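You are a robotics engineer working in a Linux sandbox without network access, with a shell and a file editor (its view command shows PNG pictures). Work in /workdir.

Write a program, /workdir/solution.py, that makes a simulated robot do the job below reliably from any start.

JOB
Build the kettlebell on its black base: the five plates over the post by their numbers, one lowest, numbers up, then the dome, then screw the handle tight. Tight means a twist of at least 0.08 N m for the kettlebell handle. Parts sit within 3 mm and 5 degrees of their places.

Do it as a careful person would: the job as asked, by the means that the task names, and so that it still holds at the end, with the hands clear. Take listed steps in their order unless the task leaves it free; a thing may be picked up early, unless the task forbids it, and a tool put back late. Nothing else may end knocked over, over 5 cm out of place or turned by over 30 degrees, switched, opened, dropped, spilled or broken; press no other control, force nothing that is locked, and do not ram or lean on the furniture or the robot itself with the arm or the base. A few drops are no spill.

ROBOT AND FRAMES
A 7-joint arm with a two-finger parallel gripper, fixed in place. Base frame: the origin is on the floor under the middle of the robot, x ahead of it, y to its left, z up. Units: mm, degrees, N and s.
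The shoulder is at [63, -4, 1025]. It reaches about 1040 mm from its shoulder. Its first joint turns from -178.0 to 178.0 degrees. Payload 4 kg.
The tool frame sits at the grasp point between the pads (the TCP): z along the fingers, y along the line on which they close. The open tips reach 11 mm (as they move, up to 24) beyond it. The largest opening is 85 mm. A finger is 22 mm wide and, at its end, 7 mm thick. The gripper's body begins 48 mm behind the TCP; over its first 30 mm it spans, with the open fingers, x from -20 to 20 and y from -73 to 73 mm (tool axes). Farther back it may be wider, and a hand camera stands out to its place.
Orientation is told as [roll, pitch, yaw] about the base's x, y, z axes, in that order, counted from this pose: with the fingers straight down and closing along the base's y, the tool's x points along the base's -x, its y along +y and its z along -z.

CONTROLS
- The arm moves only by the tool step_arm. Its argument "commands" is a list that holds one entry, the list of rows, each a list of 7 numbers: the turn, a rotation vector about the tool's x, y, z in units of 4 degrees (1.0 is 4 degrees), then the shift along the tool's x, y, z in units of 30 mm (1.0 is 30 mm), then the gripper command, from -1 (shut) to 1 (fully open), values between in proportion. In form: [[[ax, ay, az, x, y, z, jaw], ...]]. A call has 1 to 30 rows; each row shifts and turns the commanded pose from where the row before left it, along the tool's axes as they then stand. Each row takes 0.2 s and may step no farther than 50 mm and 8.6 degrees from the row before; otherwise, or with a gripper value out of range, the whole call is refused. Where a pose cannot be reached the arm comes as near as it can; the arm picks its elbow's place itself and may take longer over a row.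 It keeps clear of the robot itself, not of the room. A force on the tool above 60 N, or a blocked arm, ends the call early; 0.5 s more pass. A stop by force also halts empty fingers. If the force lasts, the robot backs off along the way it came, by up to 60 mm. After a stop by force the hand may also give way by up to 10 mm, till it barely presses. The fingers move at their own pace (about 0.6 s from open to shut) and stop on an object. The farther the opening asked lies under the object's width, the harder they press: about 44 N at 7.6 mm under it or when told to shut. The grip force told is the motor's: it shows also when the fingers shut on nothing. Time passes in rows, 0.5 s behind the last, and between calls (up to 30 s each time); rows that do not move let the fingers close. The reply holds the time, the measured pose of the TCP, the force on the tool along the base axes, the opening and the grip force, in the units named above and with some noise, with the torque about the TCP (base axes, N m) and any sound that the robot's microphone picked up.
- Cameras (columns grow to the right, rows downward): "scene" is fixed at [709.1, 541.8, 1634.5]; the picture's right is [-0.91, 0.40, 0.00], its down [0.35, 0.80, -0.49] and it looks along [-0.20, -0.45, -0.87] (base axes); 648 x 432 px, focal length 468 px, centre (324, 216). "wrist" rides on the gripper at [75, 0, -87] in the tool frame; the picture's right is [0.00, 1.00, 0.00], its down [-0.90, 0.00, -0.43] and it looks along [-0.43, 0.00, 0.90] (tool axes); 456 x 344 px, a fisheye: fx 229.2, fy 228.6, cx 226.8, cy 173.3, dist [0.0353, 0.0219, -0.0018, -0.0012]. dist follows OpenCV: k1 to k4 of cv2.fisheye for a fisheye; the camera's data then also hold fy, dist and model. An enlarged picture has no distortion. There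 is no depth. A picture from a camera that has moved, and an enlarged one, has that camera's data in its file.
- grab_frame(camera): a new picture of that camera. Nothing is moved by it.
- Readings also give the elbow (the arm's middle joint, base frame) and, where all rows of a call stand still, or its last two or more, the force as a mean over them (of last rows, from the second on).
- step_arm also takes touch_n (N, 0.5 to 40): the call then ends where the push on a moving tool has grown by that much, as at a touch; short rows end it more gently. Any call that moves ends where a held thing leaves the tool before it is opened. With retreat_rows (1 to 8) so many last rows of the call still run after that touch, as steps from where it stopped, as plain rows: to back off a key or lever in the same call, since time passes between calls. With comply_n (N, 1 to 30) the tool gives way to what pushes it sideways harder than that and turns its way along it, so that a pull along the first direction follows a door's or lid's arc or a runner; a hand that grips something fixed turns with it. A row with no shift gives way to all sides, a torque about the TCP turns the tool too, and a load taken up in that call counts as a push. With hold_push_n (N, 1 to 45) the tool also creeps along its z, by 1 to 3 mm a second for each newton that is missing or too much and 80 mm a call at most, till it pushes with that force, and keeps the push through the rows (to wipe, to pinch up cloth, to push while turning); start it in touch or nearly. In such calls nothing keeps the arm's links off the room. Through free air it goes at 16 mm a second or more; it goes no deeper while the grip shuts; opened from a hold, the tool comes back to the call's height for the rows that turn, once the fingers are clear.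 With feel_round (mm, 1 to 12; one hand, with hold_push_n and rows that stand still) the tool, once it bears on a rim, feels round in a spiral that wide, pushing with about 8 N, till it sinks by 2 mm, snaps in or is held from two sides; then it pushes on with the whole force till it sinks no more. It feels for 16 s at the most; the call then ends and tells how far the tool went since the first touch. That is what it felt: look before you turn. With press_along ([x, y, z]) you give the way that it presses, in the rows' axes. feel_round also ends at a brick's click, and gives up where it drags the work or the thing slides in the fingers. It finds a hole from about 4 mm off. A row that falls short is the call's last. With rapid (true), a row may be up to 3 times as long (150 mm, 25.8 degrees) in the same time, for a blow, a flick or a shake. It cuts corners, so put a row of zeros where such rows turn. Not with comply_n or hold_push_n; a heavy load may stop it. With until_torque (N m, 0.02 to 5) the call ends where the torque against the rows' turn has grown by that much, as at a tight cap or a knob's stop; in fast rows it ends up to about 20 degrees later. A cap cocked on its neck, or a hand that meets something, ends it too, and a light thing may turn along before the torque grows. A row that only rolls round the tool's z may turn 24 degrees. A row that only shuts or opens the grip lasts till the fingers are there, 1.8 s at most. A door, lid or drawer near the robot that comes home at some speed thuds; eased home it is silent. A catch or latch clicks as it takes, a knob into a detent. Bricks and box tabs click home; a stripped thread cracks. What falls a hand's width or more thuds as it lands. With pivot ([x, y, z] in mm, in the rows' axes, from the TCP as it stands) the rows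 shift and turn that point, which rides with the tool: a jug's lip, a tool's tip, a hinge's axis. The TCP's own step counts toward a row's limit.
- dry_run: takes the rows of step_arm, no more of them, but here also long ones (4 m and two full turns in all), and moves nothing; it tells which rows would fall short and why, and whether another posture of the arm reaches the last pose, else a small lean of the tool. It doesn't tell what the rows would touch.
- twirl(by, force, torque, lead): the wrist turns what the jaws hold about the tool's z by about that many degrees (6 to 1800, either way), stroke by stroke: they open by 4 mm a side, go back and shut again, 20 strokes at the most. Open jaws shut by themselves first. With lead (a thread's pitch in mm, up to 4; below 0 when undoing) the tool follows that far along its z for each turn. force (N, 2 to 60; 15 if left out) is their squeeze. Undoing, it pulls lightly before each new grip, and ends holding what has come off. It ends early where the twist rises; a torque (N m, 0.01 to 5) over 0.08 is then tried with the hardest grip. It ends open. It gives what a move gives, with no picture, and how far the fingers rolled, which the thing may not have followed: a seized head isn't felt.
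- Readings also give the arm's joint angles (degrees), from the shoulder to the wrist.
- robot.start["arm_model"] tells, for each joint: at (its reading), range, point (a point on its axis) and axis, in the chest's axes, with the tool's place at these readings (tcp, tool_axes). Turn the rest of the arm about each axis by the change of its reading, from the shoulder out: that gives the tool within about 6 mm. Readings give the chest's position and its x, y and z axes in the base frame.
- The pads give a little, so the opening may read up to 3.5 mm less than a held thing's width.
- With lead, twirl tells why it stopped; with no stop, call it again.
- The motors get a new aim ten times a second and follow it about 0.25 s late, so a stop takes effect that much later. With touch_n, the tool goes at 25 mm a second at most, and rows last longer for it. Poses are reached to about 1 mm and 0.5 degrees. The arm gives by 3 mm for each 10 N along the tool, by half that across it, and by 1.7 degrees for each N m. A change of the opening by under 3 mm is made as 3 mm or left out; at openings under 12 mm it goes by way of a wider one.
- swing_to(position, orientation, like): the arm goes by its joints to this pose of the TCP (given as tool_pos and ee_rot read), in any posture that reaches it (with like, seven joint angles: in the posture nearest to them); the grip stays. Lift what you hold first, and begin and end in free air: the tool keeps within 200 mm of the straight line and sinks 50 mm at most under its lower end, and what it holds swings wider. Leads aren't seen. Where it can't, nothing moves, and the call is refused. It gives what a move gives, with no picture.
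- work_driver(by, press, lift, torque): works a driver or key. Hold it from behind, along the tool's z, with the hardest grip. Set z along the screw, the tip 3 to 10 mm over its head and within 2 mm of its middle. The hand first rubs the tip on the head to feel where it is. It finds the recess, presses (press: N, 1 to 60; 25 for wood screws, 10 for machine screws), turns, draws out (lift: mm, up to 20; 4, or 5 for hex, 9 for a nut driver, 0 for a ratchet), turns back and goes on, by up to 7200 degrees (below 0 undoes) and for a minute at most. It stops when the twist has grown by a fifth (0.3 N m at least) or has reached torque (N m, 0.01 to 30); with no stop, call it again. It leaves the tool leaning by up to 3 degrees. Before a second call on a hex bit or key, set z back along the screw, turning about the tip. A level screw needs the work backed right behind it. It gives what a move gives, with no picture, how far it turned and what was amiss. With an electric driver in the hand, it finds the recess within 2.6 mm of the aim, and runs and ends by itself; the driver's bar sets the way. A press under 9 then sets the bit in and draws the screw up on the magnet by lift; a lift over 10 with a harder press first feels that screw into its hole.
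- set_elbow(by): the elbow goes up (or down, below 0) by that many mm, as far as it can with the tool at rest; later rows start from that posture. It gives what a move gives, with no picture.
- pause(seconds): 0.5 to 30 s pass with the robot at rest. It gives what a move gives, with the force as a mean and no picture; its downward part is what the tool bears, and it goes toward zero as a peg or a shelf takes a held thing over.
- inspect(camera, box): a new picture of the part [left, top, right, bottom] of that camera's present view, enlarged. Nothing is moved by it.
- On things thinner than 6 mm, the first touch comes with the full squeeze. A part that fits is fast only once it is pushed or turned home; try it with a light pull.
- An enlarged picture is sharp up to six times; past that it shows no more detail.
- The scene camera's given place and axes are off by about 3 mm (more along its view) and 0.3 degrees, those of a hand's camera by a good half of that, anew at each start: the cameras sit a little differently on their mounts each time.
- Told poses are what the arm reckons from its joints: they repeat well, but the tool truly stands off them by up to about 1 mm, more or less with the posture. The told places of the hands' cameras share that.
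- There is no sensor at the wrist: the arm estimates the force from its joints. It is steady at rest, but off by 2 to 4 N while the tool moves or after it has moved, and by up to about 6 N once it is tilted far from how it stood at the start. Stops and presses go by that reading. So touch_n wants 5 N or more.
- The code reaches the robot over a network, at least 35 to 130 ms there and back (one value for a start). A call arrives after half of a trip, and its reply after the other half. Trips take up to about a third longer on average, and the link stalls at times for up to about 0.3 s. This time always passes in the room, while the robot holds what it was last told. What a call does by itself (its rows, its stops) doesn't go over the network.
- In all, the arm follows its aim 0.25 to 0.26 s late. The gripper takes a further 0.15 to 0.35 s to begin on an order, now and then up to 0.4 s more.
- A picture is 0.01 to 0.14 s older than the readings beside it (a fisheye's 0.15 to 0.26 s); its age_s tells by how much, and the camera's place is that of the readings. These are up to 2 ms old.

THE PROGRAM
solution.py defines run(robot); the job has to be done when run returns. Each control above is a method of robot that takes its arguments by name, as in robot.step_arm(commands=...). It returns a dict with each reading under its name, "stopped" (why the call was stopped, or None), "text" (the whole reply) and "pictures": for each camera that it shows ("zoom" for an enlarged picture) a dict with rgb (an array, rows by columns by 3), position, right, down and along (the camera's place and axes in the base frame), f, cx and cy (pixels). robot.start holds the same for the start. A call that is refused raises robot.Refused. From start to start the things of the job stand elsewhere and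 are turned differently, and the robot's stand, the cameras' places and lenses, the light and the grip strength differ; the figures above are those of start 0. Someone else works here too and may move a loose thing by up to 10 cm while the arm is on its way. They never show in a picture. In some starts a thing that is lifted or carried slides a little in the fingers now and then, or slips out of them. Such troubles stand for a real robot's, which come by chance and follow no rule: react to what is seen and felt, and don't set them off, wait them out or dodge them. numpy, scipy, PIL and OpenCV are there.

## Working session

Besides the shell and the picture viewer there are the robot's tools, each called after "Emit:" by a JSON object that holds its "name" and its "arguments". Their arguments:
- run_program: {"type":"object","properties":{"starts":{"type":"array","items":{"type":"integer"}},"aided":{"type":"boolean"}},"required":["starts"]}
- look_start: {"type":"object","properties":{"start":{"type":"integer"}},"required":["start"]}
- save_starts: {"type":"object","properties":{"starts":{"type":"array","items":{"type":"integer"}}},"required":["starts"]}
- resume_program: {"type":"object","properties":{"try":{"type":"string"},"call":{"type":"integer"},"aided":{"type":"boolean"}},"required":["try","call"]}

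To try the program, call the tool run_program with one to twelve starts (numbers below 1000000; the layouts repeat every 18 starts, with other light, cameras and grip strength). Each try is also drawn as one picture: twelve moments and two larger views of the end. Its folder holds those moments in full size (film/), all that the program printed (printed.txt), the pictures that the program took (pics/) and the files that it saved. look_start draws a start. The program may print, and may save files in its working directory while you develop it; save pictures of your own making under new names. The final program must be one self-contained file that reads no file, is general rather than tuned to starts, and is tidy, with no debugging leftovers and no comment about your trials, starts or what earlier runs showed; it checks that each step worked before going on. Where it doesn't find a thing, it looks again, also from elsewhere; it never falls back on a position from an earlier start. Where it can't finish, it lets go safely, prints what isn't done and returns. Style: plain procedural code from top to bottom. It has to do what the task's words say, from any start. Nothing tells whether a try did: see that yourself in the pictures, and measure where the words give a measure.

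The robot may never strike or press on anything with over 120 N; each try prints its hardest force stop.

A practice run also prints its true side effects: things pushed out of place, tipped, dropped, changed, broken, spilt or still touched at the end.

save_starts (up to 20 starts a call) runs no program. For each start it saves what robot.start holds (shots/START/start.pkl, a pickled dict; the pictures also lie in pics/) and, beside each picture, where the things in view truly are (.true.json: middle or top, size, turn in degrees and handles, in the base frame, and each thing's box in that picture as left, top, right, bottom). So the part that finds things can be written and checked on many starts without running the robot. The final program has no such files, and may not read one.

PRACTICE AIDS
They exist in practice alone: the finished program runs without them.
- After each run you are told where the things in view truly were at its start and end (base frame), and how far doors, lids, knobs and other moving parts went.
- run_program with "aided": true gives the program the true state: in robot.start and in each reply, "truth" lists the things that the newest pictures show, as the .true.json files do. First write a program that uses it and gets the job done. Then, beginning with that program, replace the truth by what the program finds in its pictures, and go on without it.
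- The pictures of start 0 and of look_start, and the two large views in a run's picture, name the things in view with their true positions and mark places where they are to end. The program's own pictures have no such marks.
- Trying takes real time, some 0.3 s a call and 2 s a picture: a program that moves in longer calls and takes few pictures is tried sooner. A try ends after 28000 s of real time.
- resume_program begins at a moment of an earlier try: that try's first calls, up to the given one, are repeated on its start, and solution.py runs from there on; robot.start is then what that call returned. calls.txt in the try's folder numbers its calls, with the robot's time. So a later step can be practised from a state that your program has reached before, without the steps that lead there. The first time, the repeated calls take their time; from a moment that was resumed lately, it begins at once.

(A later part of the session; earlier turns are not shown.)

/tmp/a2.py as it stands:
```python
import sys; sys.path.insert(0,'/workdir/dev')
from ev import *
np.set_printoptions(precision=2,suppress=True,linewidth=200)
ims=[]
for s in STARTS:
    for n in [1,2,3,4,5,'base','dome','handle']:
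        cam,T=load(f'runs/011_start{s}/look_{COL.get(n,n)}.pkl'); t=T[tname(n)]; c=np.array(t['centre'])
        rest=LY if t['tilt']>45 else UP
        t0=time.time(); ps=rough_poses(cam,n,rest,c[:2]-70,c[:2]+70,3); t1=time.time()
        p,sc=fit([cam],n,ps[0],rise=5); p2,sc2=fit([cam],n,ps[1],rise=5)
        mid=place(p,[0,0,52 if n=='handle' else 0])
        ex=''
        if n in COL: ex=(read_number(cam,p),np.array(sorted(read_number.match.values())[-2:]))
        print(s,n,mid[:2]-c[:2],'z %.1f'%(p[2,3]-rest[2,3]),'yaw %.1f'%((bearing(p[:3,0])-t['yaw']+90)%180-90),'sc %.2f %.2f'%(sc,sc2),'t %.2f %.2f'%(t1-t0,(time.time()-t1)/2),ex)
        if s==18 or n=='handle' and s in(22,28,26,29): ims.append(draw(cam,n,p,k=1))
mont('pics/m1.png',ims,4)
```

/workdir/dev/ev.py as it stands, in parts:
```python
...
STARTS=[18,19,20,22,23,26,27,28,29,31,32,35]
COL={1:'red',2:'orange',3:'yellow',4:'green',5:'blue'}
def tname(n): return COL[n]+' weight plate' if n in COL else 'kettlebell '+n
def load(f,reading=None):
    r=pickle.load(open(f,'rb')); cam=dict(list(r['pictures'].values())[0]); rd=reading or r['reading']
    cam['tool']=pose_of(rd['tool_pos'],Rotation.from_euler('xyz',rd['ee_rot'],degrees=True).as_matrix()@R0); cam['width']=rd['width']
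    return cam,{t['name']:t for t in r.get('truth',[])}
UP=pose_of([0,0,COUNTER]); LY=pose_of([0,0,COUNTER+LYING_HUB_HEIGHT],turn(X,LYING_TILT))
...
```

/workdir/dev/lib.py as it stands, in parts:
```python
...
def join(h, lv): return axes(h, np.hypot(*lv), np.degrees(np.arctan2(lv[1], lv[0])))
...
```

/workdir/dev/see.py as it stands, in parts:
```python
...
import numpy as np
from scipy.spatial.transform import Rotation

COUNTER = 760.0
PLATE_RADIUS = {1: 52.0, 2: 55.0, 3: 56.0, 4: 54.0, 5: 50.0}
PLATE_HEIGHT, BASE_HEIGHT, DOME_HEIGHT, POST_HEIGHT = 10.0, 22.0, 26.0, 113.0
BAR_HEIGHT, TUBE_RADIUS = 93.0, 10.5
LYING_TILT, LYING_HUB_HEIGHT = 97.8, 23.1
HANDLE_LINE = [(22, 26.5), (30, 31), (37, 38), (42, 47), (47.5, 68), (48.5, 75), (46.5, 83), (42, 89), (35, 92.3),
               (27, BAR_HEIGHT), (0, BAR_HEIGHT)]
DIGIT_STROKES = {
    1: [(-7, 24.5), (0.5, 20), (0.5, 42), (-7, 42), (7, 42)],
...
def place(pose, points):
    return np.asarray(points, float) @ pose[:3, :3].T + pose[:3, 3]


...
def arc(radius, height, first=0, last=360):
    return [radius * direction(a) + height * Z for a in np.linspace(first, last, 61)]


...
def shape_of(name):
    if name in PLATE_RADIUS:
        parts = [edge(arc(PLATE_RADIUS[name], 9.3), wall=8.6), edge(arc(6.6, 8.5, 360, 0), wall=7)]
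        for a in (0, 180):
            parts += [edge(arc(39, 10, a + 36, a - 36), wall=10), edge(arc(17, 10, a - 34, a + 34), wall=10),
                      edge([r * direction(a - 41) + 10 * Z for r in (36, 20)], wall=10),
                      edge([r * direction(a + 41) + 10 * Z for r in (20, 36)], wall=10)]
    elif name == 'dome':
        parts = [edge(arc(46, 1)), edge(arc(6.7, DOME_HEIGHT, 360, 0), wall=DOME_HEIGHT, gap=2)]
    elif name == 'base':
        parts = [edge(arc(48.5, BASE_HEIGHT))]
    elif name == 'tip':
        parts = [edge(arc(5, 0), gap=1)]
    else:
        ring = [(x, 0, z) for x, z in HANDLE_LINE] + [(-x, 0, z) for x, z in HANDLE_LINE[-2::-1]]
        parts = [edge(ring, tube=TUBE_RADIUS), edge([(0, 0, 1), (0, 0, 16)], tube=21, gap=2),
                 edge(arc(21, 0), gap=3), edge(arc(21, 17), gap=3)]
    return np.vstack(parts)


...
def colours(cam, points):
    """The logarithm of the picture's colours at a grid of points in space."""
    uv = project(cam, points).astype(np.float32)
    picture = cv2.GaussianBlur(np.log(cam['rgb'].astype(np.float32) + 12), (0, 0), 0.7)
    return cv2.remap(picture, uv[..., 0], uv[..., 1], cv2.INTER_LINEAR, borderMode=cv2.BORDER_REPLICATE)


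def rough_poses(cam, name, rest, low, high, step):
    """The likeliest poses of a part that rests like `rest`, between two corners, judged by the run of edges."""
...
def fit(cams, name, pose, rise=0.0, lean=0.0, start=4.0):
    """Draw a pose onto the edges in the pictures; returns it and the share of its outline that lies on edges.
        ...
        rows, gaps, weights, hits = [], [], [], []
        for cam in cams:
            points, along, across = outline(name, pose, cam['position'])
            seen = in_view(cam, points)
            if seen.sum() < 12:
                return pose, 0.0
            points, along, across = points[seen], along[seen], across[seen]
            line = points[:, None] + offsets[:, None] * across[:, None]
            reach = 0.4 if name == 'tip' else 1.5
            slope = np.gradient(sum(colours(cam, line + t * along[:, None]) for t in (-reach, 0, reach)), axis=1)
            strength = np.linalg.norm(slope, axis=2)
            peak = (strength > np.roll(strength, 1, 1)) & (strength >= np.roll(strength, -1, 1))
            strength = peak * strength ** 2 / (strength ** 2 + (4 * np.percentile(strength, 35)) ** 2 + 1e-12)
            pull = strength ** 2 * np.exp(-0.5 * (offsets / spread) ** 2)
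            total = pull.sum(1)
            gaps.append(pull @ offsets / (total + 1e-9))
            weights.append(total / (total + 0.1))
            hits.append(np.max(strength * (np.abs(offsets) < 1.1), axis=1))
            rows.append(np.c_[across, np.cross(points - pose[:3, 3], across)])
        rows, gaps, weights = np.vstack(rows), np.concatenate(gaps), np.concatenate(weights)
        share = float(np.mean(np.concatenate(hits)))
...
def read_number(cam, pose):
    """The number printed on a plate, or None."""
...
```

View /workdir/pics/m1.png

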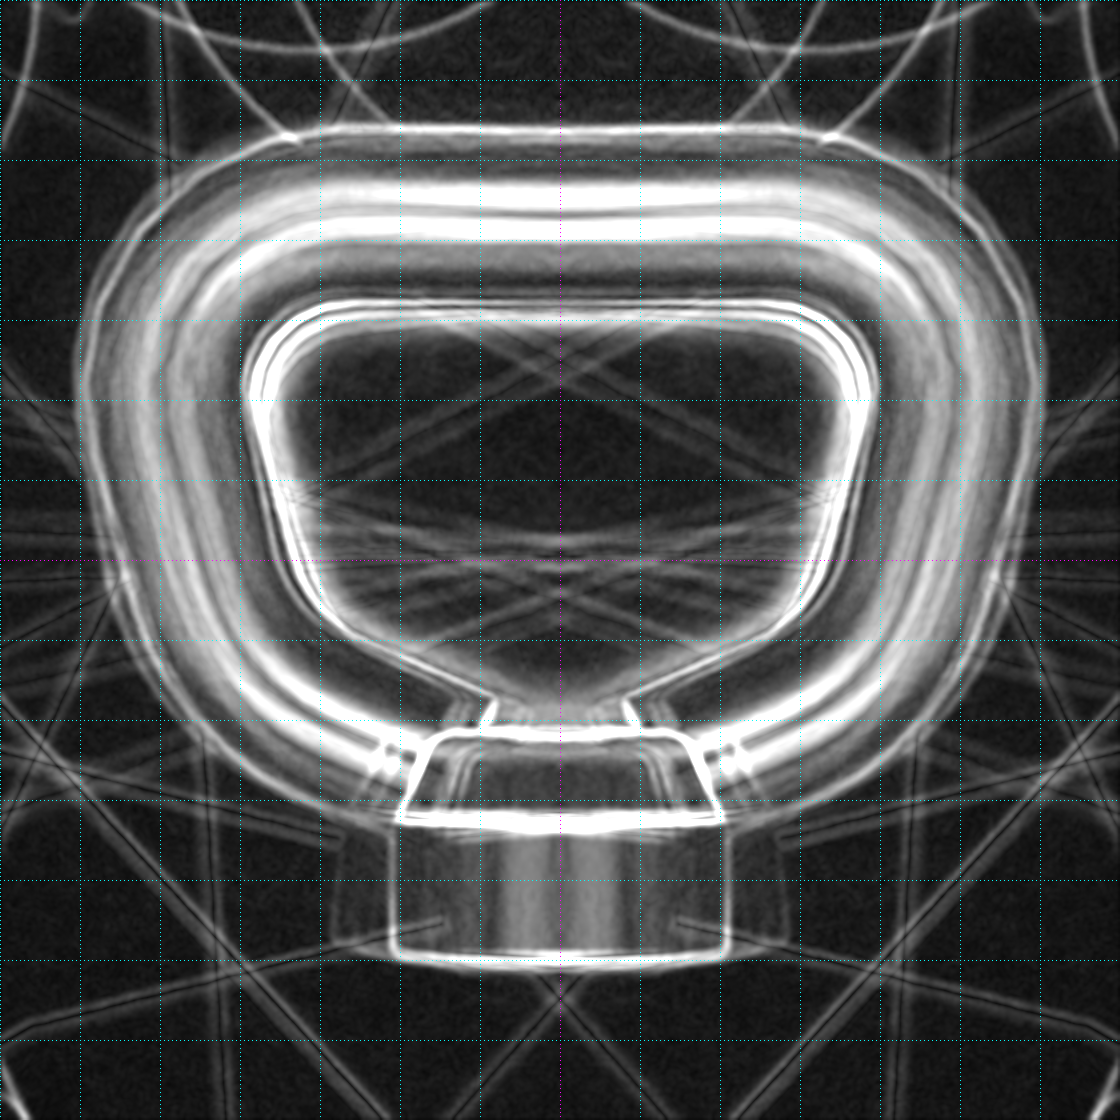

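```bash
cd /workdir && python3 - <<'E'
s=open('dev/see.py').read()
s=s.replace("PLATE_RADIUS = {1: 52.0, 2: 55.0, 3: 56.0, 4: 54.0, 5: 50.0}","PLATE_RADIUS = {1: 51.6, 2: 54.7, 3: 55.7, 4: 53.7, 5: 49.6}")
s=s.replace("BAR_HEIGHT, TUBE_RADIUS = 93.0, 10.5","BAR_HEIGHT, TUBE_RADIUS = 92.5, 10.6")
i=s.index("HANDLE_LINE = [");j=s.index("DIGIT_STROKES")
s=s[:i]+"""HANDLE_LINE = [(22, 26.2), (28, 29), (35.5, 33.8), (41, 41.2), (44.8, 50), (49.2, 71.2), (46.8, 80), (41.5, 87),
               (35, 91), (27, BAR_HEIGHT), (0, BAR_HEIGHT)]
"""+s[j:]
s=s.replace("arc(48.5, BASE","arc(48, BASE")
s=s.replace("from scipy.spatial","from scipy.ndimage import median_filter\nfrom scipy.spatial")
s=s.replace("""            reach = 0.4 if name == 'tip' else 1.5
            slope = np.gradient(sum(colours(cam, line + t * along[:, None]) for t in (-reach, 0, reach)), axis=1)
            strength = np.linalg.norm(slope, axis=2)
""","""            shifts = np.linspace(-1, 1, 7) * (0.5 if name == 'tip' else 2.2)
            slope = np.gradient(sum(colours(cam, line + t * along[:, None]) for t in shifts), axis=1)
            strength = np.linalg.norm(slope - median_filter(slope, (1, 21, 1), mode='nearest'), axis=2)
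""")
s=s.replace("(4 * np.percentile(strength, 35))","(5 * np.median(strength))")
s=s.replace("""    picture = cv2.GaussianBlur(np.log(cam['rgb'].astype(np.float32) + 12), (0, 0), 0.7)
    return cv2.remap(picture,""","""    return cv2.remap(cam['log'],""")
open('dev/see.py','w').write(s)
s=open('dev/ev.py').read()
s=s.replace("    return cam,{","    cam['log']=cv2.GaussianBlur(np.log(cam['rgb'].astype(np.float32) + 12), (0, 0), 0.8)\n    return cam,{")
open('dev/ev.py','w').write(s)
E
python3 /tmp/a2.py > /tmp/o.txt; grep handle /tmp/o.txt; grep "^26\|^22" /tmp/o.txt
cat > /tmp/a4.py <<'E'
import sys; sys.path.insert(0,'/workdir/dev')
from ev import *
np.set_printoptions(precision=1,suppress=True,linewidth=200)
for s in STARTS:
    cams=[load(f'runs/011_start{s}/survey{k}.pkl')[0] for k in 'LR']
    T={t['name']:t for t in pickle.load(open(f'runs/011_start{s}/start.pkl','rb'))['truth']}
    out=[];t0=time.time()
    for n in [1,2,3,4,5,'base','dome','handle']:
        t=T[tname(n)]; c=np.array(t['centre']); res=[]
        for cam,(y0,y1) in zip(cams,[(30,520),(-420,90)]):
            for rest in ([UP,LY] if n=='handle' else [UP]):
                for rank,p in enumerate(rough_poses(cam,n,rest,(350,y0),(880,y1),4)[:6]):
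                    p,sc=fit([cam],n,p,rise=2)
                    if n in COL and read_number(cam,p)!=n: continue
                    res.append((sc,rank,np.linalg.norm(place(p,[0,0,52 if n=='handle' else 0])[:2]-c[:2])))
        good=max([r for r in res if r[2]<12],default=(0,0,0)); bad=max([r for r in res if r[2]>=12],default=(0,0,0))
        out.append('%s:%.2f(%d,%.0f)/%.2f'%(n,*good,bad[0]))
    print(s,' '.join(out),'%.0fs'%(time.time()-t0),flush=True)
E
python3 /tmp/a4.py
```

```text
18 handle [2.29 1.57] z -1.7 yaw -0.0 sc 0.81 0.66 t 0.11 0.11 
19 handle [ 2.27 -0.11] z -1.9 yaw -0.1 sc 0.81 0.48 t 0.10 0.11 
20 handle [ 1.2 -2.9] z -4.4 yaw -0.6 sc 0.79 0.63 t 0.11 0.11 
22 handle [1.03 2.67] z -4.1 yaw -0.3 sc 0.79 0.49 t 0.11 0.11 
23 handle [-1.53  0.36] z 0.0 yaw -0.6 sc 0.79 0.40 t 0.11 0.11 
26 handle [-2.11  4.02] z -1.7 yaw -0.1 sc 0.70 0.49 t 0.11 0.12 
27 handle [-4.02  0.36] z -0.1 yaw 0.0 sc 0.84 0.71 t 0.11 0.12 
28 handle [-34.57  -0.29] z -0.1 yaw -0.2 sc 0.51 0.44 t 0.11 0.07 
29 handle [1.02 2.55] z -1.9 yaw 0.2 sc 0.81 0.52 t 0.11 0.11 
31 handle [-1.84  0.87] z -0.9 yaw -0.3 sc 0.79 0.78 t 0.11 0.11 
32 handle [ 1.26 -1.41] z -2.4 yaw 0.2 sc 0.84 0.50 t 0.11 0.11 
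35 handle [-0.96 -1.51] z -2.1 yaw 0.1 sc 0.76 0.75 t 0.11 0.11 
22 1 [0.34 1.3 ] z -1.2 yaw 0.1 sc 0.83 0.39 t 0.08 0.12 (1, array([0.57, 0.97], dtype=float32))
22 2 [-0.14  2.17] z -1.6 yaw -0.3 sc 0.87 0.26 t 0.08 0.12 (2, array([0.69, 0.95], dtype=float32))
22 3 [0.38 0.87] z -2.1 yaw 0.4 sc 0.83 0.35 t 0.08 0.12 (3, array([0.68, 0.93], dtype=float32))
22 4 [0.8  2.69] z -1.0 yaw -0.3 sc 0.81 0.31 t 0.08 0.12 (4, array([0.37, 0.97], dtype=float32))
22 5 [0.36 1.26] z -0.5 yaw -0.3 sc 0.87 0.32 t 0.08 0.12 (5, array([0.69, 0.94], dtype=float32))
22 base [0.03 2.27] z -1.3 yaw 20.4 sc 0.99 0.31 t 0.04 0.06 
22 dome [1.14 1.81] z -2.0 yaw 89.6 sc 0.96 0.33 t 0.04 0.07 
22 handle [1.03 2.67] z -4.1 yaw -0.3 sc 0.79 0.49 t 0.11 0.11 
26 1 [-0.77  0.03] z 0.6 yaw -0.7 sc 0.83 0.28 t 0.08 0.13 (1, array([0.56, 0.97], dtype=float32))
26 2 [0.01 0.17] z 1.0 yaw -0.3 sc 0.82 0.30 t 0.09 0.12 (2, array([0.68, 0.95], dtype=float32))
26 3 [-0.92  1.51] z 0.3 yaw -0.1 sc 0.79 0.28 t 0.08 0.12 (3, array([0.68, 0.93], dtype=float32))
26 4 [ 0.16 -0.71] z -0.1 yaw -1.1 sc 0.80 0.28 t 0.08 0.12 (4, array([0.37, 0.96], dtype=float32))
26 5 [0.16 0.45] z 1.1 yaw 0.2 sc 0.83 0.38 t 0.08 0.12 (5, array([0.69, 0.94], dtype=float32))
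26 base [0.54 0.29] z -0.2 yaw 84.8 sc 0.98 0.31 t 0.04 0.06 
26 dome [-0.32 -0.18] z -0.3 yaw -29.2 sc 0.95 0.31 t 0.04 0.07 
26 handle [-2.11  4.02] z -1.7 yaw -0.1 sc 0.70 0.49 t 0.11 0.12 
18 1:0.87(0,4)/0.00 2:0.63(0,3)/0.00 3:0.65(0,2)/0.00 4:0.98(1,3)/0.00 5:0.89(0,2)/0.00 base:1.00(1,3)/0.80 dome:0.96(0,3)/0.64 handle:0.97(0,2)/0.81 15s
19 1:0.87(0,4)/0.00 2:0.64(1,3)/0.00 3:0.66(0,1)/0.00 4:0.96(0,2)/0.00 5:0.72(0,3)/0.00 base:1.00(1,3)/0.90 dome:0.99(0,3)/0.66 handle:0.91(0,2)/0.85 15s
20 1:0.88(0,2)/0.00 2:0.68(0,4)/0.00 3:0.65(0,3)/0.00 4:0.96(1,3)/0.00 5:0.79(0,3)/0.00 base:0.97(1,0)/0.87 dome:0.99(0,5)/0.68 handle:0.89(0,4)/0.71 15s
22 1:0.92(0,3)/0.00 2:0.66(0,3)/0.00 3:0.67(0,1)/0.00 4:0.94(1,3)/0.00 5:0.86(0,2)/0.00 base:0.95(0,3)/0.87 dome:0.95(0,3)/0.60 handle:0.89(0,4)/0.69 14s
23 1:0.69(0,1)/0.00 2:0.72(0,0)/0.00 3:0.57(0,2)/0.00 4:0.94(2,1)/0.00 5:0.81(0,2)/0.00 base:1.00(1,4)/0.77 dome:0.95(0,2)/0.63 handle:0.61(4,6)/0.63 15s
26 1:0.73(0,2)/0.00 2:0.71(0,1)/0.00 3:0.60(0,2)/0.00 4:0.98(1,1)/0.00 5:0.78(0,1)/0.00 base:0.99(0,3)/0.87 dome:0.98(0,1)/0.68 handle:0.82(0,3)/0.64 15s
27 1:0.85(1,5)/0.00 2:0.67(0,5)/0.00 3:0.58(0,4)/0.00 4:0.96(1,5)/0.00 5:0.78(0,5)/0.00 base:1.00(1,6)/0.88 dome:0.97(0,5)/0.63 handle:0.95(0,3)/0.66 15s
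28 1:0.76(1,4)/0.00 2:0.71(0,3)/0.00 3:0.61(0,3)/0.00 4:0.95(2,4)/0.00 5:0.84(0,5)/0.00 base:0.99(1,4)/0.83 dome:1.00(5,4)/0.64 handle:0.00(0,0)/0.71 13s
29 1:0.68(0,3)/0.00 2:0.71(0,3)/0.00 3:0.62(0,4)/0.00 4:0.97(1,2)/0.00 5:0.83(0,2)/0.00 base:0.99(1,2)/0.83 dome:1.00(0,4)/0.68 handle:0.88(0,5)/0.80 14s
31 1:0.88(0,3)/0.00 2:0.68(0,2)/0.00 3:0.68(0,2)/0.00 4:0.96(1,2)/0.00 5:0.76(0,2)/0.00 base:1.00(1,4)/0.79 dome:0.99(0,1)/0.68 handle:0.98(0,1)/0.68 14s
32 1:0.84(0,1)/0.00 2:0.71(0,2)/0.00 3:0.70(0,2)/0.00 4:0.98(1,1)/0.00 5:0.82(4,1)/0.00 base:0.92(0,2)/0.90 dome:1.00(0,2)/0.60 handle:0.73(0,9)/0.65 14s
35 1:0.82(0,0)/0.00 2:0.76(0,2)/0.00 3:0.63(0,2)/0.00 4:0.94(3,2)/0.00 5:0.82(0,1)/0.00 base:0.99(1,4)/0.76 dome:0.99(0,3)/0.57 handle:0.69(0,4)/0.70 14s
```

```bash
cd /workdir && python3 - <<'E'
import pickle,numpy as np,json,glob
for s in (0,1,5):
    r=pickle.load(open(f'shots/{s}/start.pkl','rb')); print(r['chest position'],r['chest axes'],r['joint angles'],r['tool_pos'],r['ee_rot'])
print(r['arm_model'])
for s in range(18):
    f=sorted(glob.glob(f'shots/{s}/pics/*scene*.true.json'))[0]
    T={t['name']:t for t in json.load(open(f))['things']}
    o=[]
    for col in ['red','orange','yellow','green','blue']:
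        t=T[col+' weight plate'];c=np.array(t['centre']);az=np.degrees(np.arctan2(c[1],c[0]-60));d=(t['yaw']+90-az+90)%180-90;h=np.radians(az+d)
        w=c[:2]-[60,0]-np.array([np.cos(h),np.sin(h)])*152.6
        o.append('%s d%4.0f %3.0f/%3.0f'%(col[0],d,np.hypot(np.hypot(*w),765+295-1025),np.hypot(np.hypot(*w),895+295-1025)))
    print(s,' | '.join(o),T['green weight plate']['centre'])
E
tail -5 runs/010_start3/calls.txt | cut -c1-300
```

```text
[0.0, 0.0, 1024.8] [[1.0, 0.0, 0.0], [0.0, 1.0, 0.0], [0.0, 0.0, 1.0]] [40.4, 13.4, 1.4, 78.6, -0.4, 88.0, 140.9] [377.4, 262.7, 1113.9] [0.1, 0.0, 0.0]
[-0.0, 0.2, 1025.0] [[1.0, 0.0, 0.0], [0.0, 1.0, 0.0], [0.0, 0.0, 1.0]] [12.7, 27.6, -27.8, 70.6, 12.4, 84.8, 141.1] [488.1, 238.1, 1062.4] [0.0, 0.1, 0.0]
[0.1, -0.1, 1024.6] [[1.0, 0.0, 0.0], [0.0, 1.0, 0.0], [0.0, 0.0, 1.0]] [41.9, 15.2, -3.4, 88.1, 0.9, 76.9, 134.6] [355.2, 291.4, 1049.9] [-0.1, 0.0, 0.0]
{'at': [41.86, 15.16, -3.44, 88.07, 0.94, 76.86, 134.61], 'range': [[-175.0, 175.0], [-126.0, 126.0], [-175.0, 175.0], [2.0, 145.0], [-175.0, 175.0], [-117.0, 117.0], [-175.0, 175.0]], 'point': [[60.0, 0.0, -128.4], [63.6, -4.0, 0.0], [108.8, 27.9, 203.1], [145.3, 69.1, 406.2], [283.2, 218.1, 358.7], [355.6, 291.6, 334.5], [355.3, 291.6, 167.1]], 'axis': [[0.0, 0.0, 1.0], [-0.6673, 0.7448, 0.0], [-0.1947, -0.1745, -0.9652], [-0.7092, 0.7048, 0.0157], [-0.6837, -0.6931, 0.2284], [-0.7119, 0.7023, -0.0003], [0.0006, 0.001, 1.0]], 'slides': [False, False, False, False, False, False, False], 'tcp': [355.2, 291.4, 25.0], 'tool_axes': [[-1.0, -0.0001, 0.0006], [-0.0001, 1.0, -0.001], [-0.0006, -0.001, -1.0]]}
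0 r d  13 335/372 | o d  41 469/496 | y d   9 375/408 | g d -23 562/584 | b d  73 570/592 [681.0, 318.0, 765.0]
1 r d -16 265/310 | o d -50 350/385 | y d  20 344/379 | g d -48 506/531 | b d  17 251/298 [602.0, 242.0, 765.0]
2 r d -15 351/386 | o d -37 476/503 | y d -38 387/419 | g d -70 670/689 | b d   1 370/404 [704.0, 288.0, 765.0]
3 r d  11 312/351 | o d -87 548/571 | y d  43 401/432 | g d -51 576/598 | b d -25 288/330 [664.0, 260.0, 765.0]
4 r d  88 495/521 | o d -30 455/483 | y d -23 437/466 | g d   3 558/581 | b d  75 501/527 [716.0, 271.0, 765.0]
5 r d  81 432/461 | o d -52 530/554 | y d   3 331/368 | g d  77 666/685 | b d -63 451/479 [688.0, 266.0, 765.0]
6 r d  18 274/318 | o d -68 505/530 | y d  19 291/333 | g d  44 555/578 | b d  43 338/375 [620.0, 337.0, 765.0]
7 r d  50 389/421 | o d -44 479/505 | y d -33 391/423 | g d  -1 561/583 | b d -53 436/464 [725.0, 255.0, 765.0]
8 r d -48 359/394 | o d -29 427/456 | y d -59 418/448 | g d -88 690/709 | b d  87 466/493 [655.0, 322.0, 765.0]
9 r d  72 473/500 | o d  75 541/565 | y d -52 416/446 | g d  76 653/673 | b d  -5 289/331 [692.0, 226.0, 765.0]
10 r d -15 315/354 | o d  86 621/642 | y d  68 439/468 | g d -21 582/604 | b d -29 355/390 [694.0, 343.0, 765.0]
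11 r d -66 360/395 | o d -47 415/445 | y d -29 309/349 | g d  66 623/643 | b d -30 301/342 [645.0, 322.0, 765.0]
12 r d  -6 281/324 | o d -30 399/430 | y d -83 413/444 | g d -46 555/578 | b d  55 388/420 [610.0, 344.0, 765.0]
13 r d   5 296/337 | o d -26 448/476 | y d  71 502/527 | g d -32 574/596 | b d -27 386/418 [709.0, 256.0, 765.0]
14 r d  -6 341/377 | o d -40 458/486 | y d -80 561/584 | g d  89 701/719 | b d  -5 342/378 [696.0, 255.0, 765.0]
15 r d   1 324/362 | o d -42 451/479 | y d  65 414/444 | g d -31 516/541 | b d  65 435/464 [622.0, 304.0, 765.0]
16 r d  55 391/422 | o d  71 552/575 | y d -34 329/366 | g d  -9 560/582 | b d  69 465/492 [670.0, 361.0, 765.0]
17 r d -42 392/424 | o d -57 582/604 | y d  14 345/381 | g d -36 639/659 | b d -14 408/439 [729.0, 348.0, 765.0]
303 382.0 s grab_frame
304 382.1 s grab_frame
305 382.2 s inspect
306 383.9 s step_arm
307 384.9 s step_arm
```

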